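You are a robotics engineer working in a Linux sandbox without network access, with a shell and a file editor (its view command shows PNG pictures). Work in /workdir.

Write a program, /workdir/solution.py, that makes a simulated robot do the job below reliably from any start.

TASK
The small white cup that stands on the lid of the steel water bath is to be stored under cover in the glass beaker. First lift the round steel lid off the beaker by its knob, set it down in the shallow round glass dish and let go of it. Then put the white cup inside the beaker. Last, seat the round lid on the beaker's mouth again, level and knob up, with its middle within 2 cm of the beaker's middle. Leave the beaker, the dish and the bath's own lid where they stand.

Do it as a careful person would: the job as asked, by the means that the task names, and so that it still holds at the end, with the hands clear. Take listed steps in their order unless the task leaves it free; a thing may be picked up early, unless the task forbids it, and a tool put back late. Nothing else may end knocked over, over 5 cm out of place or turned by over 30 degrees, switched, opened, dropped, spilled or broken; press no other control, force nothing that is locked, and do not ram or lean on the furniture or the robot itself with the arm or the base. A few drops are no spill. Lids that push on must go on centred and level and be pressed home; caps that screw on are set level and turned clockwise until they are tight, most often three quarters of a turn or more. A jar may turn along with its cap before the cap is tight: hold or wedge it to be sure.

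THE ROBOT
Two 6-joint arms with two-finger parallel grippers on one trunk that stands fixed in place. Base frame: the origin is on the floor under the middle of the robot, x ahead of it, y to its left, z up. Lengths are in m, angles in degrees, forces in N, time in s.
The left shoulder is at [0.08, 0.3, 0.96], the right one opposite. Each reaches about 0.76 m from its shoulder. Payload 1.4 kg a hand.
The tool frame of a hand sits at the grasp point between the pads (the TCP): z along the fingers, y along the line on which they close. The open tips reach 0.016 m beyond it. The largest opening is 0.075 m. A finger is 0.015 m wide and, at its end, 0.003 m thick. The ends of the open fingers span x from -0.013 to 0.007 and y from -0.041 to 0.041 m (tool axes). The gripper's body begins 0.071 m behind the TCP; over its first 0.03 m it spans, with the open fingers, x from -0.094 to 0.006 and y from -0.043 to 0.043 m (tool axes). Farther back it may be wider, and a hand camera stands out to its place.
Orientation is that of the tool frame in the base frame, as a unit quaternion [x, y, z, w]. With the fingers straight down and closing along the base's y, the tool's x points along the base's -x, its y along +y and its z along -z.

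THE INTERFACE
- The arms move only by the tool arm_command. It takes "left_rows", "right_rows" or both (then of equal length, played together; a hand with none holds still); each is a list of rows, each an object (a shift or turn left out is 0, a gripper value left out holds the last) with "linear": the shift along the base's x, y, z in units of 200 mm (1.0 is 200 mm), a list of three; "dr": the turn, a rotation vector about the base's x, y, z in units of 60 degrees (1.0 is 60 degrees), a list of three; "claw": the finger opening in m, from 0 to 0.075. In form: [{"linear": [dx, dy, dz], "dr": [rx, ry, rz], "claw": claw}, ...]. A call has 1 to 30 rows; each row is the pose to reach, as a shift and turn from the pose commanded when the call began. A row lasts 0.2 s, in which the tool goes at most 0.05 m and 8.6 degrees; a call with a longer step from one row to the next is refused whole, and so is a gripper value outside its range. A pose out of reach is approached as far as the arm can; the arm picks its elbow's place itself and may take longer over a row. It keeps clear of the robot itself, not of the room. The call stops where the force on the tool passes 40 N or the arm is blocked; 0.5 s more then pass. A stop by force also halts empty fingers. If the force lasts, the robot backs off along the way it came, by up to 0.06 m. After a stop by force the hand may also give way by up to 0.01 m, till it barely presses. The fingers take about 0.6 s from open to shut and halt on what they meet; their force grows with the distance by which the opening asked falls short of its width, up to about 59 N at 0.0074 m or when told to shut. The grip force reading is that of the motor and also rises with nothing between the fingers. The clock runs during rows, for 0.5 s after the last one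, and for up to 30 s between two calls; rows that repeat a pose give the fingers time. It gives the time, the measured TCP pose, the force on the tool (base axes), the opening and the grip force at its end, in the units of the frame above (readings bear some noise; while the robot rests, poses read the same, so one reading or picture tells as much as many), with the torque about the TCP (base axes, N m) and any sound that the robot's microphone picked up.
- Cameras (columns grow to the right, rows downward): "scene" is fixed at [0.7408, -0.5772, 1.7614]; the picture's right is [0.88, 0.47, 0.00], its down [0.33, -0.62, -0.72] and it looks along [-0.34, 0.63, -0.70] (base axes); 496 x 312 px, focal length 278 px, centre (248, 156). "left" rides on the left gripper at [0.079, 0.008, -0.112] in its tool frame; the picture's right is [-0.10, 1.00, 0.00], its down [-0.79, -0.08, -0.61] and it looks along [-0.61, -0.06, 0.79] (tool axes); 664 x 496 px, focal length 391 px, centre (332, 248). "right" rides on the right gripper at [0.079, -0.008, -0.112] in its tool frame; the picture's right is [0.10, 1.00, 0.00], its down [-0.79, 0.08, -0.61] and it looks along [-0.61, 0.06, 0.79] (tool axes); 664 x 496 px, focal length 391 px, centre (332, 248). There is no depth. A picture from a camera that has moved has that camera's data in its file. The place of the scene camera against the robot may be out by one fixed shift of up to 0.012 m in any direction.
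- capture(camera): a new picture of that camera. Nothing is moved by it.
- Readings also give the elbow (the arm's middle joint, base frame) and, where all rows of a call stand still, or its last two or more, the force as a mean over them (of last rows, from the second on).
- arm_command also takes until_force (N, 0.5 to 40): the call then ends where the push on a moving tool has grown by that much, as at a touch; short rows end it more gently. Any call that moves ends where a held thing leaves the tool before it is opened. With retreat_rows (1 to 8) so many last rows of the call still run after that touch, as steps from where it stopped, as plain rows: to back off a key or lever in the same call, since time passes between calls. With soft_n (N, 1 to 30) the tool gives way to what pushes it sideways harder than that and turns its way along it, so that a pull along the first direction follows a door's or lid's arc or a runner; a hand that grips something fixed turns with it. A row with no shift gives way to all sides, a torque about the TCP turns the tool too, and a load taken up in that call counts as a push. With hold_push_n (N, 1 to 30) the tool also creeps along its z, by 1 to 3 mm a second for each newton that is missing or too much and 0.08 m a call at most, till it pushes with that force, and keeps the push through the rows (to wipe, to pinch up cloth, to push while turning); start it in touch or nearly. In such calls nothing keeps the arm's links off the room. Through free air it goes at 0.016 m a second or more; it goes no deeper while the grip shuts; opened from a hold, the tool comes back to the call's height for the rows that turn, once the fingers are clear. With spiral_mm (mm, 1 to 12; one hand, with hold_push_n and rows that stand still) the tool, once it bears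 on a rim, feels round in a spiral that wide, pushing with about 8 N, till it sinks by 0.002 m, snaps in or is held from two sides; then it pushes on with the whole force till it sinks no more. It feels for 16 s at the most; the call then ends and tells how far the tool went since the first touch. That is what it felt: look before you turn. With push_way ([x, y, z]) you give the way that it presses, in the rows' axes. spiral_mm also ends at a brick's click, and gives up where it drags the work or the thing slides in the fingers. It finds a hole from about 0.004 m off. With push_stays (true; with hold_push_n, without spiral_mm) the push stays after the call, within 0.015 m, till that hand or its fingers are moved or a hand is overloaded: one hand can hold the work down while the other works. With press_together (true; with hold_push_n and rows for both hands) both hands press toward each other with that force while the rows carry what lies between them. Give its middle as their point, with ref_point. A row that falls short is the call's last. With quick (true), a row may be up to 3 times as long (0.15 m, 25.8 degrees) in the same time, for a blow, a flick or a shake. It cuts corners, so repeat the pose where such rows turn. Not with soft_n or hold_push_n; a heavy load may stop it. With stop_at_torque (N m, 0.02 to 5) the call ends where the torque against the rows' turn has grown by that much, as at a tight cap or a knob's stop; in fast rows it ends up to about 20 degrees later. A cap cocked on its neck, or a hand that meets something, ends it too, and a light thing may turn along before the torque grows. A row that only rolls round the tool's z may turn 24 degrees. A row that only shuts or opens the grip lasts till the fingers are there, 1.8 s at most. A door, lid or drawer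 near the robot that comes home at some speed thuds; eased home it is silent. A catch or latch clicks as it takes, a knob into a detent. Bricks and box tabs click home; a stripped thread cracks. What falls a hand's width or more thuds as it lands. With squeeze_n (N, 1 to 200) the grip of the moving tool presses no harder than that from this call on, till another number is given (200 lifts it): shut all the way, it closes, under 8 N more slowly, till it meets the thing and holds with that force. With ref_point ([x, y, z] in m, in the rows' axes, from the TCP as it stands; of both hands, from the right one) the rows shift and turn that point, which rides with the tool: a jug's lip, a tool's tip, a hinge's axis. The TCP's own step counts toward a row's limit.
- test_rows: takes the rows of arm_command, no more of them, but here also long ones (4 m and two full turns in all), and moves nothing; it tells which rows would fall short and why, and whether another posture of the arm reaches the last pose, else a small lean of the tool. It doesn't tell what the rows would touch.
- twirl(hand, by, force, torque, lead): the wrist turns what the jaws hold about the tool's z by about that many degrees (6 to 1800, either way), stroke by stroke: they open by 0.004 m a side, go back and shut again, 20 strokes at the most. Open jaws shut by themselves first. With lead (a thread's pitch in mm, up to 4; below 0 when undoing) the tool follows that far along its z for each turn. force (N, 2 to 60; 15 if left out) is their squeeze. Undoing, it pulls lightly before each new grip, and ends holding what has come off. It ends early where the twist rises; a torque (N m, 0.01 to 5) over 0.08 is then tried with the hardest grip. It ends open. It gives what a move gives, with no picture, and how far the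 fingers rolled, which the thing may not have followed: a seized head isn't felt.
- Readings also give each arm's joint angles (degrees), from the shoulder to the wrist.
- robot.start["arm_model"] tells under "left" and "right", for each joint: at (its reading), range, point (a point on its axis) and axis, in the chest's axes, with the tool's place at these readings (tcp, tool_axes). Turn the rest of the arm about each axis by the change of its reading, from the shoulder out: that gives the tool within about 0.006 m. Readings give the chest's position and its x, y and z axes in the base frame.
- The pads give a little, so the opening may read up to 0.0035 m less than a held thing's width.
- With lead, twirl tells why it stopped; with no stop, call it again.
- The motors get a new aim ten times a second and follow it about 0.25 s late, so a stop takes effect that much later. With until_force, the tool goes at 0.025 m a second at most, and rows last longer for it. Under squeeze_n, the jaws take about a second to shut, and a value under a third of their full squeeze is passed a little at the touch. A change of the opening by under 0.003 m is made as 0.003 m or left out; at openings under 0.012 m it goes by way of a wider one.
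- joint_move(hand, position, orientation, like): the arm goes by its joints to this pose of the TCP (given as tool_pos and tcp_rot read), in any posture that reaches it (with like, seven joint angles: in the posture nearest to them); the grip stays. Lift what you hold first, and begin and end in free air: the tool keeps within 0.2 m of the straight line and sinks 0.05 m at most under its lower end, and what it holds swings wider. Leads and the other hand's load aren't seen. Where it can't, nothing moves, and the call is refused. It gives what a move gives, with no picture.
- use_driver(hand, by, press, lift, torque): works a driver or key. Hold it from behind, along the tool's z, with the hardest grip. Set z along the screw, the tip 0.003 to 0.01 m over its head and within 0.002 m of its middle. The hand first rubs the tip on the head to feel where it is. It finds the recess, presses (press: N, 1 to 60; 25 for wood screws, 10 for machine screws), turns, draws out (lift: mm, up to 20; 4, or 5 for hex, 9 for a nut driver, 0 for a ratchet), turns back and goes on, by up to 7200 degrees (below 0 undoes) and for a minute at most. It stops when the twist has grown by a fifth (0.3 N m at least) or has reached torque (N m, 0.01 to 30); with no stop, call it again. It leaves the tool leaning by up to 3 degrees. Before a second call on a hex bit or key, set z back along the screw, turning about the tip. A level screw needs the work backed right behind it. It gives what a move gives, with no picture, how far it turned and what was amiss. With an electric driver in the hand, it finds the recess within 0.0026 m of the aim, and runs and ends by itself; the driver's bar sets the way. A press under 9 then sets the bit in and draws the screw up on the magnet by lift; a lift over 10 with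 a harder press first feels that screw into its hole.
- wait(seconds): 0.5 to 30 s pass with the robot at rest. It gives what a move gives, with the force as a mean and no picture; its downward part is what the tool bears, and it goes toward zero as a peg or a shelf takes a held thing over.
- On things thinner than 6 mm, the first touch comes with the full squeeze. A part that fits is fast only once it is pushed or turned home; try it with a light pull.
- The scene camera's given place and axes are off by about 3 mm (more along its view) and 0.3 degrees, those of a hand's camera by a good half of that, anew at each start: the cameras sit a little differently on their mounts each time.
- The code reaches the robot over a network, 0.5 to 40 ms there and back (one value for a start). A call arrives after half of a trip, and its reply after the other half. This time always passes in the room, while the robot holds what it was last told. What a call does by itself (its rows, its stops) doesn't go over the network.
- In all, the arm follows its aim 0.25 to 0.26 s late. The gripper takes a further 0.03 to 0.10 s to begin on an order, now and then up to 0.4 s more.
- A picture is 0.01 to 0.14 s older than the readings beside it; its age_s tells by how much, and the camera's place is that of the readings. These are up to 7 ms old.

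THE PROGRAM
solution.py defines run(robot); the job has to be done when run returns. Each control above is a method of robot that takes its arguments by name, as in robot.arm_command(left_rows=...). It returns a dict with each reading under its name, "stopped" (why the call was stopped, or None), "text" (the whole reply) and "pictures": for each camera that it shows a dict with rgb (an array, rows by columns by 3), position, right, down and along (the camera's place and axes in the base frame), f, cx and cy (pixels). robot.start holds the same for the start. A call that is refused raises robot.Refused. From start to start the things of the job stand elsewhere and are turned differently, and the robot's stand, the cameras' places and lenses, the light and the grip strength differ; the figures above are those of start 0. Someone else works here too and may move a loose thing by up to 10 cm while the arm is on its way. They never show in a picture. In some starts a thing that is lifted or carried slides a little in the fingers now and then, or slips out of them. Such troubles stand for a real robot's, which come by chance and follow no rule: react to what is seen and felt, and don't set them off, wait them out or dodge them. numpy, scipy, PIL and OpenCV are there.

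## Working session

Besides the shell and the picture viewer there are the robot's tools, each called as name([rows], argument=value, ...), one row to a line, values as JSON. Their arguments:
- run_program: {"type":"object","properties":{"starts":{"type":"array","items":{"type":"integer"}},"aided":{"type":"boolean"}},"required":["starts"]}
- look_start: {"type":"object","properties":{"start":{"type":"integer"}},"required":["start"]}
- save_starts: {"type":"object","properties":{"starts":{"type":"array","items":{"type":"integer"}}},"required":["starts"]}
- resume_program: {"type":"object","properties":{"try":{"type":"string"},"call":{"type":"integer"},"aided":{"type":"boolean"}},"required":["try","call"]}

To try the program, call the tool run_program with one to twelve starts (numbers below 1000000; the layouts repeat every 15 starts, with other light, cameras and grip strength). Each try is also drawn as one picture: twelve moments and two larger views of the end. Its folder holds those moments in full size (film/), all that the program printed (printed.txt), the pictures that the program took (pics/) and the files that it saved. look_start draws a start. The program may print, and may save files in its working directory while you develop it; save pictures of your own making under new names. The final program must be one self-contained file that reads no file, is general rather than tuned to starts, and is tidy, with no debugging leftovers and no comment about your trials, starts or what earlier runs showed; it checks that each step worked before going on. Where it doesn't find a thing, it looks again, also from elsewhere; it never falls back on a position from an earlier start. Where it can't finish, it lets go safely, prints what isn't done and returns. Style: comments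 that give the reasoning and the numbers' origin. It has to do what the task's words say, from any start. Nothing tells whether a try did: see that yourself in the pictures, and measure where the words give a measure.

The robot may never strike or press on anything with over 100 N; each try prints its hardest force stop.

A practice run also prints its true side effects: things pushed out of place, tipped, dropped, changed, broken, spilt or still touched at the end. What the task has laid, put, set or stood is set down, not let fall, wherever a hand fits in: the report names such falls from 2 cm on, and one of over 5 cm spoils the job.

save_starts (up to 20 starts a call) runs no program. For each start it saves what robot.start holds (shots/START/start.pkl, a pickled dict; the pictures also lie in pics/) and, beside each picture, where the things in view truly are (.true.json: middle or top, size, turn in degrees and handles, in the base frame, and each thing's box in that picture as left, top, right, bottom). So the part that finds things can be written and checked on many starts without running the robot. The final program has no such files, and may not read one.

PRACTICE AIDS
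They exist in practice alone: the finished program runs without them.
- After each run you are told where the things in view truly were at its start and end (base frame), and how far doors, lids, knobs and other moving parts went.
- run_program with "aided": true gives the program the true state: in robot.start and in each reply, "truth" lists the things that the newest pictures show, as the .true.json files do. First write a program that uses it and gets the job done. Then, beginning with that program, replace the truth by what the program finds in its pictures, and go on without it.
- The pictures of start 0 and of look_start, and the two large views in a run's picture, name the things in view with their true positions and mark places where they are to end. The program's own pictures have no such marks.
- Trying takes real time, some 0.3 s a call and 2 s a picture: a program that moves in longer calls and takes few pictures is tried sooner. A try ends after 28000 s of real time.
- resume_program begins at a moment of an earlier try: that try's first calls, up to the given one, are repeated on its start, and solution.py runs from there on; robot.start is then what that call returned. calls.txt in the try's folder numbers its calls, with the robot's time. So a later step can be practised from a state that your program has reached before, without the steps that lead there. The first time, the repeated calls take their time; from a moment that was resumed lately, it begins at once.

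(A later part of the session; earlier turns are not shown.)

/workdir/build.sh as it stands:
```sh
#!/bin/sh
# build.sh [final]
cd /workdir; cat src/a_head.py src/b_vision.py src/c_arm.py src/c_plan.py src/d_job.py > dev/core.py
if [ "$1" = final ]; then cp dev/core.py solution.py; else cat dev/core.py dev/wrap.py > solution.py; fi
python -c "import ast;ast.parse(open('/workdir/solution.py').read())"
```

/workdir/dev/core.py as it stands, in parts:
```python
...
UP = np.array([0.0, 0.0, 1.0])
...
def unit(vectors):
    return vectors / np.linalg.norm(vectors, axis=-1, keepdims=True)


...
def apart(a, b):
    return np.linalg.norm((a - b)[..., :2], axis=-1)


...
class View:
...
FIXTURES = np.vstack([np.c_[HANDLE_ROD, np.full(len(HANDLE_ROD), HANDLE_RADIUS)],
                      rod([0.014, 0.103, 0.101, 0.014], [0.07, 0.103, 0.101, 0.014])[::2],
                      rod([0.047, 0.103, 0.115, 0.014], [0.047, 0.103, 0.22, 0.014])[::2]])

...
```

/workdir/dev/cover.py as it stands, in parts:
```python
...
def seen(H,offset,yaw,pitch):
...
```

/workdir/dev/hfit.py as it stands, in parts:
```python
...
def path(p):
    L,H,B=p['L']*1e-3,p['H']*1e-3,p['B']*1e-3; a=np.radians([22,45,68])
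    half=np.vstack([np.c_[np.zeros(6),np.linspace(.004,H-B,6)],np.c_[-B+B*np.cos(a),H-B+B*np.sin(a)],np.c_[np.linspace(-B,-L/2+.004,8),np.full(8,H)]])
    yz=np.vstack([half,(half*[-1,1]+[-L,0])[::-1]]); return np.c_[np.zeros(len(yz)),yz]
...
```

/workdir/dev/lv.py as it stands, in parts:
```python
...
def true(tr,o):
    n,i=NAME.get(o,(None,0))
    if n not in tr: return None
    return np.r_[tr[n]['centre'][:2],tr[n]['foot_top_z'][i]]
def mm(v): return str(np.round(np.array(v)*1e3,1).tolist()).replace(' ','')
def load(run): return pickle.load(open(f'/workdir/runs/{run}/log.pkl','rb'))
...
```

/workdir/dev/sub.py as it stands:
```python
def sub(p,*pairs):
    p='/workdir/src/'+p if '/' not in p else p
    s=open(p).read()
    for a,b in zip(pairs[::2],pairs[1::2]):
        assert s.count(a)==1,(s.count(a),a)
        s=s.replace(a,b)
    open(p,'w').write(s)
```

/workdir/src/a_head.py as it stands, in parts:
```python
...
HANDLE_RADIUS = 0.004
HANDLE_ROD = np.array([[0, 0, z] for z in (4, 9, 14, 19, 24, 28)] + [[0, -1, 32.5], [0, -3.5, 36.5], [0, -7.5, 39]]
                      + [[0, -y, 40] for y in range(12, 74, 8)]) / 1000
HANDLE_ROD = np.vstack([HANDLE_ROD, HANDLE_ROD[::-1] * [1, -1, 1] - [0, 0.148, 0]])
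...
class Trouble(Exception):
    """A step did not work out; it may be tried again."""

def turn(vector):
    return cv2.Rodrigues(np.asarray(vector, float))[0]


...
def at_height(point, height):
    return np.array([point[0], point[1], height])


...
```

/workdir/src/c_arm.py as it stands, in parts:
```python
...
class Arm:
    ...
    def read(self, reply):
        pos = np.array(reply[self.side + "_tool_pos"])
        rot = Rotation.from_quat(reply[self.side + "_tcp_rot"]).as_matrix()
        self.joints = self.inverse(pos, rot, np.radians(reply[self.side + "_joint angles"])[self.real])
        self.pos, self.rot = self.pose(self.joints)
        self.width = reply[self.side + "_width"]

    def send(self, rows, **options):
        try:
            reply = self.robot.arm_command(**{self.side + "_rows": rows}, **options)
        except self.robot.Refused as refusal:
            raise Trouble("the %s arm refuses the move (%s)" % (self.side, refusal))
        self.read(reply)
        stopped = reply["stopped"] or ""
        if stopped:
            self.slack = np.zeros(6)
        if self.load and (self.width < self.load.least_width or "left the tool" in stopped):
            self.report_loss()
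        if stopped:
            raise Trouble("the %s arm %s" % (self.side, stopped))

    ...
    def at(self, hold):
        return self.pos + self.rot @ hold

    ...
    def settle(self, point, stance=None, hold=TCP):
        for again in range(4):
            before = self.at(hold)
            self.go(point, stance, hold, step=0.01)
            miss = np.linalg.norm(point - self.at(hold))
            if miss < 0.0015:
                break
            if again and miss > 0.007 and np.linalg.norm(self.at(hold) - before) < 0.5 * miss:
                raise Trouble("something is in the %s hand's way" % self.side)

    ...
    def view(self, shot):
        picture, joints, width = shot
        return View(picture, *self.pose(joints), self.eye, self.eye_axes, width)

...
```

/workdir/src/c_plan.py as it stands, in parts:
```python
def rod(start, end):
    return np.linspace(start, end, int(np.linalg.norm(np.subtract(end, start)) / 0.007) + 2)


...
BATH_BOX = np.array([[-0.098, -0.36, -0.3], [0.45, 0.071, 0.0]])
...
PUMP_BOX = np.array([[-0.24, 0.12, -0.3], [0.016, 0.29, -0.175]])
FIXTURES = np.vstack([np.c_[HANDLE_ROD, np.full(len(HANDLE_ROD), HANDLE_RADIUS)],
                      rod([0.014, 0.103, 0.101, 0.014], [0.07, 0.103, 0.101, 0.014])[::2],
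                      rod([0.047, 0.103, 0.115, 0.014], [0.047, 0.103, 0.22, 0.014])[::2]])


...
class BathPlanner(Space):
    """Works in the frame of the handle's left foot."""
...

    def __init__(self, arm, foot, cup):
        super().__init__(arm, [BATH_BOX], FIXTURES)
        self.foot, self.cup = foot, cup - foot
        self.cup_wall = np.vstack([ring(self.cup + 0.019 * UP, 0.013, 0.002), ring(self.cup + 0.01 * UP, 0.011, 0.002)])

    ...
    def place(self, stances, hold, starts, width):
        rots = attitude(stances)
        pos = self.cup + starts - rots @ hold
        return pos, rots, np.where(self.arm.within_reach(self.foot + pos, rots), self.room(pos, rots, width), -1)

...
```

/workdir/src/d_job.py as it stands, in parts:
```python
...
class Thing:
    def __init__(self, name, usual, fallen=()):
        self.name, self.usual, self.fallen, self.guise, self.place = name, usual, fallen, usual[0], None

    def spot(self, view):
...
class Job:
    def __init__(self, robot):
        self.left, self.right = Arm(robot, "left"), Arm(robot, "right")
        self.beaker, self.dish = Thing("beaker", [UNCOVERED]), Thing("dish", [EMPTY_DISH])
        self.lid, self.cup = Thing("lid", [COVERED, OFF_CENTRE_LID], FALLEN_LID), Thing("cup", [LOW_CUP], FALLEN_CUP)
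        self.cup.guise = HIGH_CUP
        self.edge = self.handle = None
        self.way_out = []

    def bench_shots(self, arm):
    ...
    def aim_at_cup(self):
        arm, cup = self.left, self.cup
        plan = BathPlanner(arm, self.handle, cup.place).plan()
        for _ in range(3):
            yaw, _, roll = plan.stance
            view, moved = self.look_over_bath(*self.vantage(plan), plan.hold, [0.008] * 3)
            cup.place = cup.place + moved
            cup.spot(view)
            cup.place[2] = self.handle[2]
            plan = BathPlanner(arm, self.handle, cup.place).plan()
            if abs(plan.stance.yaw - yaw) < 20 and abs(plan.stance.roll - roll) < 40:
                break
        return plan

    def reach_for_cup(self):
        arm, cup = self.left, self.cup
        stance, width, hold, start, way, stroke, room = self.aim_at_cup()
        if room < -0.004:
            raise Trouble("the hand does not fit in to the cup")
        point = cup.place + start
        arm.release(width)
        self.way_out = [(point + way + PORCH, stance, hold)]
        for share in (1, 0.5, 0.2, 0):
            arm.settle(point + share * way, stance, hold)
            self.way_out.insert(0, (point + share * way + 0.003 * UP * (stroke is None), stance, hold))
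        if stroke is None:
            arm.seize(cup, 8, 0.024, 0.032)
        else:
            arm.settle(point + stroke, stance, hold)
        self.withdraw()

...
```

```bash
cd /workdir; python dev/lv.py 034_start78 60 260 -m | cut -c1-170 | head -120; cat dev/map.py; cat dev/sim.py
```

```text
61s #38 r to [528.0,-369.1,1055.0] err [-0.5,0.9,3.8] p32 w39.9 move_lid
63s #39 l to [494.5,282.3,1256.1] err [-0.7,1.1,-1.5] p59 w74.9 find_cup_on_bath
63s #40 handle 0.21 chg [5.2,-2.0,-0.9] err [0.5,0.3,-0.3] true cup [0.0,0.0,0.0] 0
63s #40 search CUP_FRO 0.43 err [-0.5,-1.2,0.7]
66s #41 l to [531.7,360.4,1255.8] err [1.0,0.5,-0.0] p67 w74.9 aim_at_cup
66s #42 handle 0.23 chg [-0.2,3.1,-2.4] err [0.3,3.3,-2.7] true cup [0.0,0.0,0.0] 0
66s #42 track CUP_FRO 0.44 err [3.4,-0.4,-2.7] chg [4.1,-2.2,0.0]
66s #42 plan [3,-4,0] [-24, 82, 4] 0.037 start [6,-3,11] way [-82,37,80] stroke None room 9
68s #43 left claw 0.037 -> 0.0369 0.0
70s #44 l to [532.4,374.2,1283.5] err [-0.2,-0.8,-1.0] p82 w36.9 reach_for_cup
72s #45 l to [573.5,355.9,1243.5] err [-1.2,1.2,0.8] p82 w36.9 reach_for_cup
72s #46 l to [573.5,355.9,1243.5] err [0.1,0.3,-2.1] p82 w36.9 reach_for_cup
73s #47 l to [573.5,355.9,1243.5] err [0.4,-0.1,0.1] p82 w36.9 reach_for_cup
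75s #48 l to [598.2,344.9,1219.5] err [0.4,0.4,-0.2] p82 w36.9 reach_for_cup
76s #49 l to [614.6,337.6,1203.5] err [-0.9,0.6,1.7] p82 w36.9 reach_for_cup
77s #50 l to [614.6,337.6,1203.5] err [-0.9,-0.1,0.8] p82 w36.9 reach_for_cup
80s #51 left claw 0.0 -> 0.0 0.1
81s #52 left claw 0.0369 -> 0.0369 0.0
81s #52 TROUBLE the fingers have missed the cup seize<reach_for_cup<stow_cup
82s #53 l to [614.6,337.6,1206.5] err [-0.3,1.6,-2.4] p82 w36.9 attempt
83s #54 l to [598.2,344.9,1222.5] err [4.0,-0.3,-2.3] p82 w36.9 attempt
84s #55 l to [573.5,355.9,1246.5] err [-0.2,-1.2,2.8] p82 w36.9 attempt
86s #56 l to [532.4,374.2,1286.5] err [-1.3,-0.7,1.0] p82 w36.9 attempt
87s #57 l to [462.4,374.2,1283.5] err [-1.7,-1.2,2.3] p82 w36.9 attempt
89s #58 l to [499.4,283.3,1252.8] err [0.6,0.6,2.1] p59 w36.9 find_cup_on_bath
89s #59 handle 0.17 chg [-2.3,-2.2,1.8] err [-2.0,1.2,-0.9] true cup [42.0,-35.0,0.0] 0
89s #59 search CUP_FRO 0.38 err [-1.2,-0.5,0.7]
94s #60 l to [540.8,327.0,1249.1] err [0.7,0.8,-1.3] p66 w36.9 aim_at_cup
94s #61 handle 0.28 chg [2.5,3.2,-0.7] err [0.5,4.3,-1.6] true cup [42.0,-35.0,0.0] 0
94s #61 track CUP_FRO 0.39 err [9.6,-3.0,-1.6] chg [8.2,-5.6,0.0]
94s #61 plan [51,-42,0] [-52, 86, 20] 0.0 start [-12,-13,14] way [-55,71,0] stroke [13,10,0] room 6
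98s #62 left claw 0.0 -> 0.0004 0.1
101s #63 l to [591.5,365.7,1206.2] err [-1.7,-1.0,2.2] p86 w0.4 reach_for_cup
102s #64 l to [591.5,365.7,1206.2] err [-0.2,-0.2,0.4] p86 w0.4 reach_for_cup
103s #65 l to [619.2,330.3,1206.2] err [-2.5,0.1,-1.7] p86 w0.4 reach_for_cup
104s #66 l to [619.2,330.3,1206.2] err [0.3,0.5,0.1] p86 w0.4 reach_for_cup
106s #67 l to [635.8,309.0,1206.2] err [1.1,1.7,1.7] p86 w0.4 reach_for_cup
106s #68 l to [635.8,309.0,1206.2] err [0.5,0.2,-0.1] p86 w0.4 reach_for_cup
108s #69 l to [646.9,294.8,1206.2] err [-0.8,-0.3,2.1] p86 w0.4 reach_for_cup
108s #70 l to [646.9,294.8,1206.2] err [1.3,-0.3,-0.2] p86 w0.4 reach_for_cup
110s #71 l to [659.5,304.7,1206.2] err [0.1,-1.6,1.8] p86 w0.4 reach_for_cup
110s #72 l to [659.5,304.7,1206.2] err [-0.4,-0.6,-1.1] p86 w0.4 reach_for_cup
112s #73 l to [646.9,294.8,1206.2] err [0.7,3.6,-1.8] p86 w0.4 reach_for_cup
113s #74 l to [635.8,309.0,1206.2] err [0.5,-2.1,-0.2] p86 w0.4 reach_for_cup
114s #75 l to [619.2,330.3,1206.2] err [2.2,0.4,0.1] p86 w0.4 reach_for_cup
116s #76 l to [591.5,365.7,1206.2] err [-1.1,-0.9,0.2] p86 w0.4 reach_for_cup
117s #77 l to [521.5,365.7,1206.2] err [-0.0,1.2,0.6] p86 w0.4 reach_for_cup
120s #78 l to [499.7,284.3,1253.9] err [0.6,-0.3,1.0] p59 w0.4 find_cup_on_bath
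120s #79 handle 0.18 chg [-2.2,-3.4,1.0] err [-1.7,0.9,-0.6] true cup [65.0,-33.0,0.0] 0
120s #79 search CUP_FRO 0.32 err [3.8,-0.6,-0.4]
126s #80 l to [540.1,347.3,1241.2] err [-1.4,-0.4,-0.8] p69 w0.4 aim_at_cup
126s #81 handle 0.26 chg [1.8,5.2,-1.0] err [0.2,6.1,-1.6] true cup [65.0,-33.0,0.0] 0
126s #81 track CUP_FRO 0.47 err [6.8,-3.6,-1.6] chg [1.1,-8.2,0.0]
126s #81 plan [72,-43,0] [-36, 84, 12] 0.037 start [6,-4,11] way [-73,53,0] stroke None room -3
130s #82 left claw 0.037 -> 0.0372 0.0
132s #83 l to [610.3,355.3,1203.9] err [-1.9,-1.6,1.4] p84 w37.2 reach_for_cup
134s #84 l to [610.3,355.3,1203.9] err [-0.6,-1.1,-1.9] p84 w37.2 reach_for_cup
134s #85 l to [610.3,355.3,1203.9] err [-0.3,-0.7,-1.4] p84 w37.2 reach_for_cup
135s #86 l to [610.3,355.3,1203.9] err [-0.1,0.9,-1.4] p84 w37.2 reach_for_cup
137s #87 STOP stopped in row 6 (left hand): the force on the tool passed its limit at 40 N (the readings are from after the stop); the commanded pose is now the measured 
137s #87 TROUBLE the left arm stopped in row 6 (left hand): the force on the tool passed its limit at 40 N (the readings are from after the stop); the commanded pose is n
137s #87 l to [646.7,328.9,1203.9] err [-41.1,19.6,-4.4] p84 w36.9 reach_for_cup
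138s #88 l to [610.3,355.3,1206.9] err [5.3,1.6,-2.9] p84 w37.2 attempt
140s #89 l to [540.3,355.3,1203.9] err [3.6,-0.5,4.2] p84 w37.2 attempt
143s #90 l to [499.3,286.1,1253.9] err [3.5,1.0,1.2] p59 w37.2 find_cup_on_bath
143s #91 handle 0.17 chg [-2.1,-5.3,0.8] err [-1.9,0.8,-0.8] true cup [65.0,-33.0,0.0] 0
143s #91 search CUP_FRO 0.36 err [4.1,-0.7,-0.0]
149s #92 l to [539.9,347.2,1241.0] err [0.4,0.6,0.5] p69 w37.2 aim_at_cup
149s #93 handle 0.17 chg [3.3,2.4,-1.9] err [1.4,3.2,-2.7] true cup [65.0,-33.0,0.0] 0
149s #93 track CUP_FRO 0.47 err [7.5,-4.0,-2.7] chg [0.1,-5.7,0.0]
149s #93 plan [71,-40,0] [-39, 84, 20] 0.037 start [5,-4,11] way [-70,57,0] stroke None room -2
151s #94 left claw 0.037 -> 0.0372 0.1
154s #95 l to [613.6,358.5,1202.6] err [-0.9,1.1,0.7] p84 w37.2 reach_for_cup
155s #96 l to [613.6,358.5,1202.6] err [-0.5,-1.1,0.3] p84 w37.2 reach_for_cup
157s #97 l to [648.5,330.2,1202.6] err [-29.4,16.7,-1.3] p84 w35.7 reach_for_cup
158s #98 STOP stopped in row 5 (left hand): the force on the tool passed its limit at 47 N (the readings are from after the stop); the commanded pose is now the measured 
158s #98 TROUBLE the left arm stopped in row 5 (left hand): the force on the tool passed its limit at 47 N (the readings are from after the stop); the commanded pose is n
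158s #98 l to [648.5,330.2,1202.6] err [-35.1,12.0,-1.5] p84 w34.2 reach_for_cup
159s #99 l to [613.6,358.5,1205.6] err [7.1,1.7,-2.3] p84 w34.2 attempt
161s #100 l to [543.6,358.5,1202.6] err [3.4,1.0,-0.5] p84 w34.2 attempt
164s #101 l to [500.5,283.2,1252.8] err [3.2,2.6,4.4] p59 w34.2 find_cup_on_bath
164s #102 handle 0.18 chg [-1.8,-3.1,3.5] err [-0.4,0.1,0.8] true cup [66.0,-33.0,0.0] 0
164s #102 search CUP_FRO 0.40 err [-3.3,-1.4,1.0]
169s #103 l to [542.1,335.6,1246.5] err [0.2,-0.1,-0.4] p66 w34.2 aim_at_cup
169s #104 handle 0.22 chg [0.4,5.7,-1.9] err [-0.1,5.8,-1.1] true cup [66.0,-33.0,0.0] 0
169s #104 track CUP_FRO 0.43 err [4.2,-1.5,-1.1] chg [7.1,-5.7,0.0]
169s #104 plan [70,-40,0] [-39, 84, 20] 0.037 start [5,-4,11] way [-70,57,0] stroke None room -2
173s #105 left claw 0.037 -> 0.0372 0.1
175s #106 l to [611.3,361.0,1204.2] err [0.6,1.6,-1.8] p84 w37.2 reach_for_cup
176s #107 l to [611.3,361.0,1204.2] err [0.5,-0.3,-1.3] p84 w37.2 reach_for_cup
178s #108 l to [646.2,332.7,1204.2] err [-26.3,14.3,-0.2] p84 w35.7 reach_for_cup
179s #109 STOP stopped in row 4 (left hand): the force on the tool passed its limit at 43 N (the readings are from after the stop); the commanded pose is now the measured
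179s #109 TROUBLE the left arm stopped in row 4 (left hand): the force on the tool passed its limit at 43 N (the readings are from after the stop); the commanded pose is 
179s #109 l to [646.2,332.7,1204.2] err [-32.2,10.2,-2.7] p84 w35.0 reach_for_cup
180s #110 l to [611.3,361.0,1207.2] err [8.4,3.4,-2.2] p84 w33.8 attempt
182s #111 l to [541.3,361.0,1204.2] err [1.8,1.9,2.5] p84 w33.8 attempt
185s #112 l to [499.1,285.8,1254.4] err [3.6,1.1,2.4] p59 w33.8 find_cup_on_bath
185s #113 handle 0.20 chg [-0.1,-5.3,1.2] err [-0.2,0.5,0.0] true cup [66.0,-33.0,0.0] 0
185s #113 search CUP_FRO 0.34 err [4.5,-0.6,0.1]
190s #114 l to [542.4,336.4,1245.7] err [1.0,0.2,-0.4] p66 w33.8 aim_at_cup
190s #115 handle 0.25 chg [0.3,4.8,-1.4] err [0.1,5.3,-1.4] true cup [66.0,-33.0,0.0] 0
190s #115 track CUP_FRO 0.39 err [3.8,-1.0,-1.4] chg [-1.0,-5.2,0.0]
190s #115 plan [70,-39,0] [-39, 84, 20] 0.037 start [5,-4,11] way [-70,57,0] stroke None room -1
193s #116 left claw 0.037 -> 0.0369 0.1
196s #117 l to [610.9,361.4,1203.9] err [0.2,1.0,0.5] p84 w36.9 reach_for_cup
198s #118 l to [645.8,333.1,1203.9] err [-25.7,14.4,-1.0] p84 w35.7 reach_for_cup
199s #119 STOP stopped in row 4 (left hand): the force on the tool passed its limit at 40 N (the readings are from after the stop); the commanded pose is now the measured
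199s #119 TROUBLE the left arm stopped in row 4 (left hand): the force on the tool passed its limit at 40 N (the readings are from after the stop); the commanded pose is 
199s #119 l to [645.8,333.1,1203.9] err [-30.5,11.9,-0.9] p84 w36.9 reach_for_cup
200s #120 l to [610.9,361.4,1206.9] err [4.9,-0.1,-2.1] p84 w36.9 attempt
202s #121 l to [540.9,361.4,1203.9] err [3.9,2.2,0.4] p84 w36.9 attempt
204s #122 l to [499.2,285.3,1254.2] err [1.4,2.4,0.5] p59 w36.9 find_cup_on_bath
204s #123 handle 0.19 chg [-1.6,-5.3,2.4] err [-1.5,-0.0,1.0] true cup [66.0,-33.0,0.0] 0
204s #123 search CUP_FRO 0.32 err [-3.1,-1.9,1.1]
210s #124 l to [541.1,335.1,1246.7] err [3.0,0.3,-2.2] p66 w36.9 aim_at_cup
210s #125 handle 0.25 chg [3.1,3.5,-2.0] err [1.6,3.4,-0.9] true cup [66.0,-33.0,0.0] 0
210s #125 track CUP_FRO 0.36 err [1.1,1.2,-0.9] chg [1.1,-0.4,0.0]
210s #125 plan [66,-35,0] [-48, 84, 30] 0.0 start [-11,-14,14] way [-60,67,0] stroke [15,13,0] room 4
215s #126 left claw 0.0 -> 0.0 0.1
218s #127 l to [601.8,365.5,1206.9] err [-0.6,-1.0,2.5] p84 w0.0 reach_for_cup
import pickle,sys,time
exec(open('/workdir/dev/core.py').read())
class R0: start=pickle.load(open('/workdir/shots/0/start.pkl','rb'))
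l=Arm(R0,'left')
first=np.array([[.619,.335,1.187],[.569,.385,1.187],[.619,.235,1.187],[.569,.435,1.187]][int(sys.argv[1])]); foot=first+[-.024,-.035,0]
X=range(10,100,12)
print('    ',*['%16d'%x for x in X])
for y in (12,0,-12,-24,-36,-48,-60,-72):
    o=[]
    for x in X:
        if np.hypot(x,y)>103: continue
        P=BathPlanner(l,foot,first+np.r_[x,y,0]/1e3); g=P.grip(); s='g%.0f'%(g.room*1e3)
        if g.room<=.0045:
            w,p=max((P.push(*m) for m in PUSHES),key=lambda o:o[0]); s+=' %s%.0f(%.0f,%.0f)'%('p' if w>-.5 else 'x',p.room*1e3,*p.stroke[:2]*1e3)
        o.append('%16s'%s)
    print('%4d'%y,*o,flush=True)
import pickle,sys,time
exec(open('/workdir/dev/core.py').read())
class R0: start=pickle.load(open('/workdir/shots/0/start.pkl','rb'))
l=Arm(R0,'left')
first=np.array([[.619,.335,1.187],[.569,.385,1.187],[.619,.235,1.187],[.569,.435,1.187]][int(sys.argv[1])]); foot=first+[-.024,-.035,0]
C=eval(sys.argv[2]) if len(sys.argv)>2 else [(0,0),(-57,-16),(-70,-38),(-8,-59),(-5,-78),(10,-59),(21,-76),(30,-52),(45,-66),(46,-24),(52,-60),(60,0)]
for d in C:
    c=first+np.r_[d,0]/1e3; o=''; t=time.time()
    for k in range(6):
        P=BathPlanner(l,foot,c); p=P.plan(); rot=attitude(p.stance)
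        o+=' (%d,%d) %d,%d,%d%s r%.0f %s'%(*((c-first)[:2]*1e3).round(),*p.stance,'o' if p.width>.05 else '',p.room*1e3,'' if l.reaches(c+p.start-rot@p.hold,rot) else ' UNREACH')
        if p.stroke is None: o+='GRIP d%d'%(np.linalg.norm(p.start[:2])*1e3+.5); break
        a=np.degrees(np.arctan2(p.stroke[1],p.stroke[0]))-p.stance.yaw; face=0 if a<45 else 90
        o+='%d>'%(a-89.5); side=heading(p.stance.yaw+face); ah=heading(p.stance.yaw+face-90); c=c+side*(p.stroke@side-.004)+.2*ah*(p.stroke@ah)
    print(o,'%.0fs'%(time.time()-t),flush=True)
```

```bash
cd /workdir; cat dev/hv.py; python dev/hv.py 034_start78 94 120 126 169
```

```text
import sys; sys.path.insert(0,'/workdir/dev')
from lv import *
L=load(sys.argv[1]); T=list(map(float,sys.argv[2:])); ims=[]
for e in L:
    if e[0]=='fit_handle' and any(abs(L[e[1]][5]-t)<1 for t in T):
        a=L[e[1]][2]; v=View(*a); P=[v.project(e[4][0]+HANDLE_ROD)]
        for x in L:
            if x[0] in('track','search') and x[1]==e[1]: P.append(v.project(x[4][0]+CUP_FROM_SIDE[:,:3]@v.facing(x[4][0][None],UP)[0])); break
        uv=np.vstack(P); c=(uv.max(0)+uv.min(0))/2; k=min(640/(np.ptp(uv[:,0])+40),420/(np.ptp(uv[:,1])+40)); M=np.array([[-k,0,320+c[0]*k],[0,-k,210+c[1]*k]])
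        o=cv2.warpAffine(np.ascontiguousarray(a[0]['rgb'][...,::-1]),M,(640,420),flags=cv2.INTER_CUBIC)
        for p in uv@M[:,:2].T+M[:,2]: cv2.circle(o,(int(p[0]*16),int(p[1]*16)),18,(0,0,255),-1,cv2.LINE_AA,4)
        ims.append(label(o,'%.0f'%L[e[1]][5]))
sheet(ims,2)
```

View /workdir/dev/a.png

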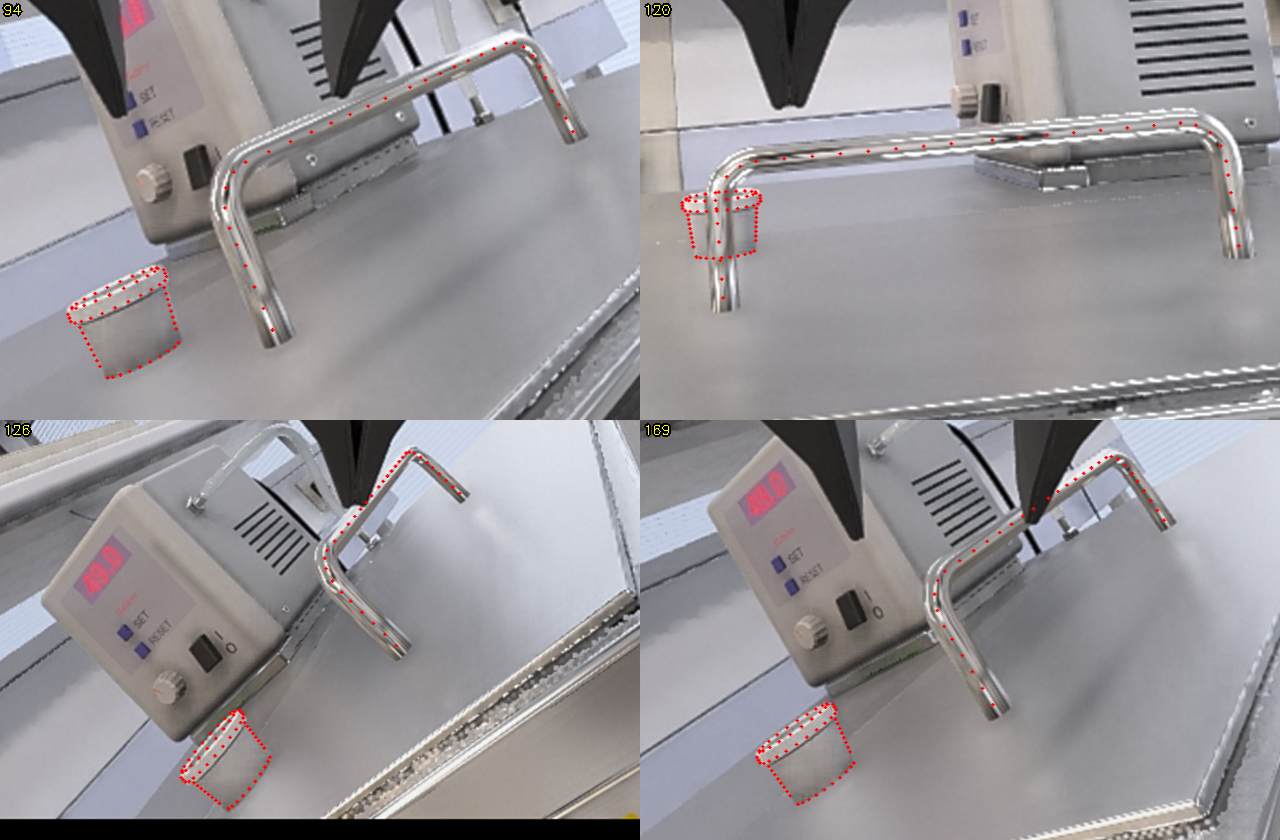

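```bash
cd /workdir; ./build.sh; (python dev/map.py 0 > /tmp/m0.txt &) ; sed 's/0.103, 0.101, 0.014\], \[0.07, 0.103, 0.101, 0.014/0.103, 0.101, 0.019], [0.07, 0.103, 0.101, 0.019/; s/0.115, 0.014\], \[0.047, 0.103, 0.22, 0.014/0.115, 0.019], [0.047, 0.103, 0.22, 0.019/' dev/core.py > /tmp/core2.py; sed 's#/workdir/dev/core.py#/tmp/core2.py#' dev/map.py > /tmp/map2.py; python /tmp/map2.py 0 > /tmp/m1.txt; sleep 5; cat /tmp/m0.txt /tmp/m1.txt
```

```text
                   10               22               34               46               58               70               82               94
  12              g12               g9               g7               g5               g5               g5               g5       g4 x8(1,4)
   0              g10               g9               g7               g5      g3 x8(4,-2)      g4 x10(4,7)               g5       g3 x6(3,7)
 -12               g5               g6               g5      g3 p7(2,16)     g1 x10(3,-2)     g2 x6(10,12)       g4 x4(2,3)      g4 x4(6,10)
 -24    g-0 p1(17,17)     g2 p5(12,11)     g1 p4(15,18)     g0 p8(11,12)    g-1 p7(13,15)      g0 p2(9,26)     g0 p-2(5,19)      g1 p0(5,24)
 -36   g-3 p-6(18,40)    g-4 p5(-1,12)    g-2 p4(16,12)    g-2 p6(15,13)    g-3 p6(15,13)    g-1 p1(15,13)   g-1 p-2(17,17)     g0 p-0(6,23)
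 -48     g-3 p8(20,4)     g-10 p8(8,1)     g-9 p4(0,20)    g-7 p3(20,13)    g-6 p3(16,12)   g-4 p-3(22,17)   g-2 p-4(11,26)
 -60     g-3 p8(24,3)     g-5 p7(3,24)     g-9 p4(0,32)    g-13 p4(0,16)   g-9 p-2(23,16)   g-8 p-7(15,29)    g-6 p-9(0,68)
 -72     g-3 p8(24,3)     g-4 p6(5,36)    g-10 p4(0,44)    g-12 p4(0,28) g-14 p-11(16,74) g-12 p-15(-16,74)
                   10               22               34               46               58               70               82               94
  12               g9               g8               g5      g3 x9(8,-2)       g3 x9(2,4)       g3 x7(2,4)      g3 x6(-0,4)       g3 x6(1,4)
   0               g9               g7               g6     g3 x10(4,-2)      g2 x8(4,-2)       g2 x6(2,3)       g2 x5(2,4)      g2 x4(-0,8)
 -12     g4 p6(11,17)      g3 p7(4,20)      g3 p8(8,14)      g2 p6(2,16)      g0 x10(2,3)      g0 x5(9,13)      g1 x3(9,13)       g2 x3(4,7)
 -24    g-1 p1(14,14)      g-0 p5(9,8)    g-1 p4(10,12)    g-1 p5(10,12)     g-3 p6(5,15)     g-2 p2(8,23)   g0 p-7(-11,30)     g0 p-0(2,20)
 -36   g-3 p-6(18,40)    g-5 p5(-1,12)     g-3 p3(13,9)    g-4 p6(13,10)    g-5 p4(11,12)   g-3 p-4(15,13)   g-3 p-7(-7,31)   g-1 p-4(-7,31)
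 -48     g-3 p8(20,4)     g-10 p8(8,1)    g-10 p4(0,20)     g-8 p3(2,12)   g-8 p-0(16,12)   g-6 p-3(16,12)   g-4 p-7(-7,31)
 -60     g-3 p8(24,3)     g-5 p7(3,24)     g-9 p4(0,32)    g-13 p4(0,16)  g-11 p-3(17,11)   g-8 p-7(15,29)    g-7 p-9(0,68)
 -72     g-3 p8(24,3)     g-4 p6(5,36)    g-10 p4(0,44)    g-12 p4(0,28) g-14 p-11(16,74) g-12 p-15(-16,74)
```

```bash
cd /workdir; cat > dev/fuse.py <<'E'
import sys,glob,os; sys.path.insert(0,'/workdir/dev')
from lv import *
R=[]
for f in sorted(glob.glob('/workdir/runs/0[23]*/log.pkl')):
    try: L=pickle.load(open(f,'rb'))
    except Exception as e: continue
    for e in L:
        if e[0]=='track' and e[2]=='CUP_FROM_SIDE' and 'aim_at_cup' in e[5]:
            v=L[e[1]]; t=true(v[3],'CUP')
            if t is None or e[4][0] is None: continue
            V=View(*v[2]); s=unit((t-V.origin)*[1,1,0]); p=np.cross(UP,s)
            prior,new=e[3][0]-t,e[4][0]-t
            if np.linalg.norm(prior)>.02 or np.linalg.norm(new)>.02: continue
            R.append([prior@s,new@s,prior@p,new@p,apart(t,V.origin),e[4][1]/1e3])
R=np.array(R)*1e3; print(len(R),R.mean(0),R.std(0))
for w in (0,.25,.4,.5,.6,.75,1):
    d=w*R[:,0]+(1-w)*R[:,1]; print(w,d.mean().round(2),d.std().round(2),np.sqrt((d**2).mean()).round(2),np.abs(d).max().round(1))
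print(np.corrcoef(R.T).round(2))
E
python dev/fuse.py
```

```text
44 [  2.1   1.5   2.3   0.9 230.8   0.4] [ 2.8  3.4  2.8  1.8 20.2  0.1]
0 1.51 3.35 3.68 9.9
0.25 1.67 2.59 3.08 7.4
0.4 1.76 2.28 2.88 6.7
0.5 1.82 2.16 2.83 6.3
0.6 1.89 2.14 2.85 6.1
0.75 1.98 2.27 3.01 6.1
1 2.14 2.85 3.56 7.9
[[ 1.0 -0.0  0.2 -0.2 -0.3  0.1]
 [-0.0  1.0  0.1 -0.1  0.4  0.4]
 [ 0.2  0.1  1.0  0.7  0.4  0.2]
 [-0.2 -0.1  0.7  1.0  0.1 -0.0]
 [-0.3  0.4  0.4  0.1  1.0  0.2]
 [ 0.1  0.4  0.2 -0.0  0.2  1.0]]
```

```bash
cd /workdir; cat > /tmp/e.py <<'E'
exec(open('dev/sub.py').read())
sub('c_arm.py','''            if again and miss > 0.007 and np.linalg.norm(self.at(hold) - before) < 0.5 * miss:
                raise Trouble("something is in the %s hand's way" % self.side)''',
'''            stuck = again and miss > 0.007 and np.linalg.norm(self.at(hold) - before) < 0.5 * miss
            if stuck or miss > 0.014:
                raise Blocked("something is in the %s hand's way" % self.side)''',
'''        if stopped:
            raise Trouble("the %s arm %s" % (self.side, stopped))''','''        if stopped:
            raise Blocked("the %s arm %s" % (self.side, stopped))''')
sub('a_head.py','''def turn(vector):''','''class Blocked(Trouble):
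    """A hand has met something on its way."""


def turn(vector):''')
sub('c_plan.py','''FIXTURES = np.vstack([np.c_[HANDLE_ROD, np.full(len(HANDLE_ROD), HANDLE_RADIUS)],
                      rod([0.014, 0.103, 0.101, 0.014], [0.07, 0.103, 0.101, 0.014])[::2],
                      rod([0.047, 0.103, 0.115, 0.014], [0.047, 0.103, 0.22, 0.014])[::2]])
''','''HANDLE_BALLS = np.c_[HANDLE_ROD, np.full(len(HANDLE_ROD), HANDLE_RADIUS)]
FLOW_METER = np.vstack([rod([0.014, 0.103, 0.101, 0.014], [0.07, 0.103, 0.101, 0.014])[::2],
                        rod([0.047, 0.103, 0.115, 0.014], [0.047, 0.103, 0.22, 0.014])[::2]])
''','''    def __init__(self, arm, foot, cup):
        super().__init__(arm, [BATH_BOX], FIXTURES)''','''    def __init__(self, arm, foot, cup, berth):
        super().__init__(arm, [BATH_BOX], np.vstack([HANDLE_BALLS, FLOW_METER + [0, 0, 0, berth]]))''')
sub('d_job.py','''        self.way_out = []
''','''        self.way_out, self.berth = [], 0.002
''','''        plan = BathPlanner(arm, self.handle, cup.place).plan()
        for _ in range(3):''','''        plan = BathPlanner(arm, self.handle, cup.place, self.berth).plan()
        for _ in range(3):''','''            cup.place = cup.place + moved
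            cup.spot(view)
            cup.place[2] = self.handle[2]
            plan = BathPlanner(arm, self.handle, cup.place).plan()
''','''            cup.place = expected = cup.place + moved
            cup.spot(view)
            sight = unit((cup.place - view.origin) * [1, 1, 0])
            farther = np.clip(sight @ (expected - cup.place) / 2, -0.004, 0.004)
            cup.place = at_height(cup.place + farther * sight, self.handle[2])
            plan = BathPlanner(arm, self.handle, cup.place, self.berth).plan()
''','''        for share in (1, 0.5, 0.2, 0):
            arm.settle(point + share * way, stance, hold)
            self.way_out.insert(0, (point + share * way + 0.003 * UP * (stroke is None), stance, hold))
''','''        try:
            for share in (1, 0.75, 0.5, 0.25, 0):
                arm.settle(point + share * way, stance, hold)
                self.way_out.insert(0, (point + share * way + 0.003 * UP * (stroke is None), stance, hold))
        except Blocked:
            self.berth += 0.004
            raise
''')
E
python /tmp/e.py; sed -i 's/BathPlanner(l,foot,first+np.r_\[x,y,0\]\/1e3)/BathPlanner(l,foot,first+np.r_[x,y,0]\/1e3,.002)/' dev/map.py; sed -i 's/BathPlanner(l,foot,c)/BathPlanner(l,foot,c,.002)/' dev/sim.py; grep -l FIXTURES dev/*.py; ./build.sh; python dev/sim.py 0; cat > /tmp/miss.py <<'E'
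import sys,glob,os; sys.path.insert(0,'/workdir/dev')
from lv import *
for f in sorted(glob.glob('/workdir/runs/03[0-9]*/log.pkl')):
    L=pickle.load(open(f,'rb')); o=[]
    for e in L:
        if e[0]=='move' and 'settle' in e[8] and np.linalg.norm(e[4]-e[2])>.008: o.append(e[8].split('<')[-1][:9]+' %.0f'%(1e3*np.linalg.norm(e[4]-e[2])))
    if o: print(f.split('/')[-2],o)
E
python /tmp/miss.py
```

```text
dev/clear.py
dev/core.py
dev/gmap.py
 (0,0) -21,82,4 r11 GRIP d7 1s
 (-57,-16) -12,60,0 r12 GRIP d7 1s
 (-70,-38) 0,58,0 r12 GRIP d7 1s
 (-8,-59) 8,76,90o r8 -89> (32,-53) 0,78,90o r5 0> (32,-33) -56,84,30 r4 0> (42,-27) -44,78,30 r5 0> (53,-15) -36,80,30 r6 25> (58,-6) -21,78,20 r2 GRIP d7 8s
 (-5,-78) 12,76,90o r7 -89> (26,-71) 0,72,90o r5 0> (26,-31) -52,84,20 r2 0> (36,-24) -40,86,20 r5 0> (46,-12) -32,86,20 r7 25> (50,-2) -21,80,20 r3 GRIP d7 9s
 (10,-59) 8,72,90o r8 -89> (30,-56) 0,74,90o r5 0> (30,-32) -56,84,30 r3 0> (40,-26) -44,80,30 r5 0> (51,-14) -32,86,20 r5 25> (55,-4) -18,76,16 r2 GRIP d7 8s
 (21,-76) -8,72,90o r6 0> (26,-40) 0,72,90o r6 0> (26,-32) -52,88,20 r3 0> (35,-25) -40,84,20 r4 0> (46,-13) -36,82,30 r7 25> (51,-3) -24,80,24 r3 GRIP d7 9s
 (30,-52) 0,74,90o r5 0> (30,-32) -48,80,20 r3 0> (39,-24) -40,84,20 r6 0> (47,-15) -36,78,30 r7 25> (52,-5) -24,76,24 r2 GRIP d7 7s
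 (45,-66) -12,78,90o r5 12> (47,-51) -8,80,90o r1 0> (49,-39) -48,84,20 r4 0> (61,-28) -44,80,30 r5 0> (72,-17) -24,80,20 r1 GRIP d7 7s
 (46,-24) -44,80,30 r6 25> (52,-16) -36,80,30 r6 25> (57,-6) -21,78,20 r2 GRIP d7 5s
 (52,-60) -12,82,90o r-0 0> (54,-52) -56,88,20 r-1 25> (67,-41) -52,86,30 r-1 25> (80,-28) -27,82,16 r-0 GRIP d7 5s
 (60,0) -15,76,20 r3 GRIP d7 1s
034_start63 ['lower_cup 9']
034_start78 ['reach_for 46', 'reach_for 34', 'reach_for 37', 'reach_for 30', 'reach_for 34', 'reach_for 29', 'reach_for 33']
```

```bash
cd /workdir; cat > dev/bk.py <<'E'
import sys; sys.path.insert(0,'/workdir/dev')
from lv import *
for run in sys.argv[1:]:
    L=load(run); last={}; clock=0; print(run)
    for e in L:
        if e[0]=='call': clock=e[4].get('clock',clock)
        if e[0]=='view':
            for n in ('lab beaker','petri dish'):
                if n in e[3]:
                    t=e[3][n]; p=np.array(t['centre'])
                    if n in last and np.linalg.norm(p-last[n])>.0012: print('  %.0fs'%clock,n,mm(p-last[n]),e[4])
                    last[n]=p
E
python dev/bk.py $(ls runs | grep '^03[234]'); python dev/lv.py 034_start78 270 400 -m | grep -A30 'claw 0.003' | cut -c1-150
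```

```text
299s #183 right claw 0.003 -> 0.0057 6.5
300s #184 r to [412.3,-4.0,950.1] err [-0.5,-0.9,0.7] p20 w5.7 pinch_cup
302s #185 r to [406.8,-5.0,1053.5] err [-0.4,-0.7,-3.6] p29 w5.7 lower_cup
304s #186 r to [410.9,-219.7,1054.7] err [1.5,-2.0,-1.1] p20 w5.7 lower_cup
305s #187 r to [545.9,-220.0,1053.7] err [0.2,1.0,-1.5] p28 w5.7 lower_cup
305s #188 fit_held CUP_FRO 0.58 err [7.2,-1.4,15.9] tilt [-11.6  -5.1] slid [-1.7,1.9,2.5]
305s #188 track BEAKER 0.43 err [11.4,0.8,7.7] chg [9.4,1.1,7.4]
308s #189 r to [564.0,-230.3,1016.2] err [0.1,0.7,3.6] p25 w5.7 lower_cup
309s #190 r to [564.0,-230.3,1016.2] err [-0.3,-0.1,-0.4] p25 w5.7 lower_cup
311s #191 r to [565.5,-230.2,990.5] err [0.1,0.3,1.0] p22 w5.7 stow_cup
312s #192 r to [566.0,-230.2,979.6] err [-1.2,-0.7,-1.6] p21 w5.7 stow_cup
313s #193 r to [566.5,-230.2,974.7] err [-1.4,-0.1,1.6] p20 w5.7 lower_cup
314s #194 r to [566.5,-230.2,974.7] err [0.7,-0.1,-0.8] p20 w5.7 lower_cup
315s #195 right claw 0.012 -> 0.0118 0.1
317s #196 r to [564.5,-230.3,1004.3] err [1.5,0.4,3.8] p24 w11.8 stow_cup
318s #197 r to [562.5,-230.4,1035.9] err [2.0,0.5,7.6] p28 w11.8 stow_cup
318s #198 track BEAKER 0.56 err [3.0,1.1,3.6] chg [1.6,1.3,-4.0]
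318s #198 fit_held CUP_FRO -0.01 err [-3.5,-4.3,117.8] tilt [-7.7 -4.5] slid [-3.8,-2.0,6.4]
318s #198 choose right [-4, 32, 0] take_lid
319s #199 right claw 0.05 -> 0.0498 0.1
320s #200 r to [563.0,-230.4,1062.5] err [0.6,0.5,6.5] p32 w49.8 approach
322s #201 r to [526.1,-370.9,1062.5] err [-0.5,-1.4,-0.8] p32 w49.8 approach
323s #202 r to [526.1,-370.9,978.7] err [1.6,1.4,1.6] p32 w49.8 approach
323s #203 track LID 0.41 err [3.6,-1.0,0.3] chg [0.7,2.6,0.1]
325s #204 r to [556.7,-370.6,933.8] err [-2.9,-0.2,1.6] p32 w49.8 approach
326s #205 r to [556.7,-370.6,933.8] err [-1.2,-0.4,1.1] p32 w49.8 approach
327s #206 r to [556.7,-370.6,933.8] err [1.0,-0.0,1.1] p32 w49.8 approach
328s #207 r to [556.7,-370.6,933.8] err [0.9,-0.5,-0.2] p32 w49.8 approach
328s #208 track LID 0.34 err [2.9,-1.2,-0.9] chg [-0.7,-0.2,-1.2]
331s #209 right claw 0.0 -> 0.0198 22.8
332s #210 r to [557.7,-371.0,958.6] err [-0.4,-0.1,1.3] p32 w19.8 take_lidTraceback (most recent call last):
  File "/workdir/dev/bk.py", line 4, in <module>
    L=load(run); last={}; clock=0; print(run)
  File "/workdir/dev/lv.py", line 22, in load
    def load(run): return pickle.load(open(f'/workdir/runs/{run}/log.pkl','rb'))
                                      ~~~~^^^^^^^^^^^^^^^^^^^^^^^^^^^^^^^^^^^^^
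FileNotFoundError: [Errno 2] No such file or directory: '/workdir/runs/032_start27/log.pkl'
```

```bash
cd /workdir; python dev/bk.py $(ls -d runs/03[234]*/log.pkl | cut -d/ -f2); python dev/lv.py 034_start63 0 400 -m | grep -A24 'claw 0.003' | cut -c1-150
```

```text
034_start63
  150s lab beaker [6.0,-2.0,0.0] view<look<lower_cup
034_start68
034_start69
  149s lab beaker [1.0,1.0,0.0] view<look<lower_cup
  169s petri dish [0.0,2.0,0.0] view<look<look_past_load
034_start70
  140s lab beaker [2.0,1.0,0.0] view<look<lower_cup
034_start73
  156s petri dish [0.0,2.0,0.0] view<look<look_past_load
034_start75
  183s petri dish [-1.0,1.0,0.0] view<look<look_past_load
034_start78
  318s lab beaker [10.0,1.0,0.0] view<look<lower_cup
034_start80
  64s petri dish [2.0,0.0,0.0] view<look<move_lid
110s #80 right claw 0.003 -> 0.0059 8.3
111s #81 r to [418.3,-10.0,951.0] err [-0.5,-0.6,-3.8] p20 w5.6 pinch_cup
113s #82 r to [412.7,-10.7,1053.4] err [0.2,0.0,1.1] p29 w5.6 lower_cup
115s #83 r to [416.8,-218.5,1054.5] err [3.6,-3.2,-2.4] p20 w4.4 lower_cup
117s #84 r to [545.8,-218.8,1053.6] err [0.7,0.2,-5.9] p28 w4.6 lower_cup
117s #85 fit_held CUP_FRO 0.56 err [5.2,-0.6,12.7] tilt [-12.9  -7.9] slid [-0.5,2.3,1.6]
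117s #85 track BEAKER 0.54 err [3.9,-0.7,9.8] chg [2.7,-1.9,8.0]
119s #86 r to [557.2,-231.7,1019.3] err [-0.3,-1.4,2.2] p24 w4.6 lower_cup
120s #87 r to [557.2,-231.7,1019.3] err [-1.2,1.3,-0.1] p24 w4.6 lower_cup
121s #88 r to [557.2,-231.7,1019.3] err [-1.1,-0.2,-1.4] p24 w4.6 lower_cup
122s #89 r to [557.2,-231.7,1019.3] err [-0.1,-0.1,2.3] p24 w4.6 lower_cup
124s #90 r to [558.8,-231.6,992.6] err [0.2,-0.2,-1.6] p21 w4.6 stow_cup
125s #91 r to [559.3,-231.6,981.6] err [0.5,0.7,-0.3] p20 w4.6 stow_cup
126s #92 r to [559.3,-231.6,976.6] err [-0.9,0.2,-1.9] p20 w4.6 lower_cup
127s #93 r to [559.3,-231.6,976.6] err [-1.0,0.2,-2.2] p20 w4.6 lower_cup
128s #94 r to [559.3,-231.6,976.6] err [2.2,1.6,5.6] p20 w4.6 lower_cup
129s #95 r to [559.3,-231.6,976.6] err [-3.0,-0.3,-6.4] p20 w4.6 lower_cup
130s #96 right claw 0.012 -> 0.0115 0.1
132s #97 r to [557.8,-231.7,1006.4] err [1.3,-0.3,1.9] p23 w11.5 stow_cup
133s #98 r to [555.7,-231.8,1038.9] err [0.8,0.9,-0.2] p27 w11.5 stow_cup
133s #99 track BEAKER 0.50 err [2.8,0.9,3.5] chg [-1.1,1.6,-6.4]
133s #99 fit_held CUP_FRO 0.43 err [0.5,2.4,11.1] tilt [-10.2 -11.1] slid [-2.5,-1.9,0.5]
135s #100 r to [557.2,-231.7,1019.3] err [-0.5,-1.6,-2.0] p24 w11.5 lower_cup
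136s #101 r to [557.2,-231.7,1019.3] err [0.6,1.0,2.8] p24 w11.5 lower_cup
137s #102 r to [557.2,-231.7,1019.3] err [-0.7,-0.6,-1.6] p24 w11.5 lower_cup
```

```bash
cd /workdir; cat > dev/bk2.py <<'E'
import sys,glob; sys.path.insert(0,'/workdir/dev')
from lv import *
for f in sorted(glob.glob('/workdir/runs/0[23][0-9]*/log.pkl'),key=lambda f:int(f.split('start')[1].split('/')[0])%15):
    run=f.split('/')[-2]
    if int(run[:3])<27: continue
    L=pickle.load(open(f,'rb')); o=[]; seen=set(); p=[]
    for e in L:
        if e[0]=='track' and e[2] in('BEAKER','COVERED_BEAKER') and e[1] not in seen:
            seen.add(e[1]); v=L[e[1]]; t=true(v[3],'BEAKER'); p.append(t)
            d=(e[4][0]-t)*1e3; o.append('%s(%.0f,%.0f)'%(e[2][0]+e[5].split('<')[-1][0]+('*' if 'past' in v[4] else ''),d[0],d[2]))
    if p: print(int(run.split('start')[1])%15,run,'%.0f'%(p[0][0]*1e3),'moved %.0f'%(1e3*np.linalg.norm(p[-1]-p[0])),*o)
E
python dev/bk2.py
```

```text
0 028_start60 594 moved 0 Ca(2,0) Ca(1,0) Bl*(0,2) Bl(-1,2) Bm*(1,-0) Cm(1,1)
0 034_start75 594 moved 0 Ca(1,1) Ca(1,1) Bl*(1,1) Bl(0,-0) Bm*(1,1) Cm(1,1)
1 028_start61 465 moved 1 Bl*(-0,0) Bl(-1,1) Bm*(-1,1) Cm(-1,1)
2 028_start62 515 moved 3 Ca(1,0) Ca(1,0) Bl*(1,1) Bl(-1,0) Bm*(1,-0) Cm(-1,1)
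3 034_start63 554 moved 6 Ca(4,-1) Ca(2,1) Ca(1,2) Bl*(4,10) Bl(3,3) Bl(1,4) Bm*(2,-1) Cm(-1,3)
3 034_start78 554 moved 10 Ca(3,-1) Ca(2,0) Bl*(11,8) Bl(3,4) Bm*(3,0) Cm(1,1)
3 028_start63 554 moved 7 Ca(4,-1) Ca(1,1) Ca(2,1) Bl*(3,-2) Bl*(-6,-2) Bl*(4,4) Bl(-0,-12) Bm*(3,1) Cm(2,-0)
4 028_start64 514 moved 3 Ca(3,1) Ca(2,1) Bl*(2,3) Bl(1,3) Bm*(3,1) Cm(2,-0)
5 028_start65 528 moved 1 Ca(2,1) Ca(1,2) Bl*(1,3) Bl(-0,5) Bm*(1,2) Cm(1,1)
5 034_start80 528 moved 0 Ca(2,1) Ca(2,2) Bl*(1,3) Bl(-0,4) Bm*(2,2) Cm(5,-1)
6 028_start66 453 moved 1 Ca(3,1) Ca(3,0) Bl*(2,1) Bl(1,1) Bm*(2,1) Cm(1,1)
7 028_start67 514 moved 1 Ca(1,-1) Ca(0,-1) Bl*(-1,0) Bl(-2,1) Bm*(-1,-0) Cm(-1,1)
8 034_start68 520 moved 1 Ca(0,-1) Ca(0,-1) Bl*(-0,1) Bl(-1,1) Bm*(1,-1) Cm(-2,0)
9 034_start69 502 moved 1 Ca(3,1) Ca(2,3) Bl*(1,2) Bl(0,4) Bm*(2,2) Cm(2,2)
10 034_start70 468 moved 2 Ca(2,-0) Ca(1,-1) Bl*(0,0) Bl(0,0) Bm*(1,-1) Cm(-1,2)
13 034_start73 460 moved 1 Ca(8,-0) Ca(7,1) Bl*(7,0) Bl(6,0) Bm*(7,-0) Cm(6,1)
```

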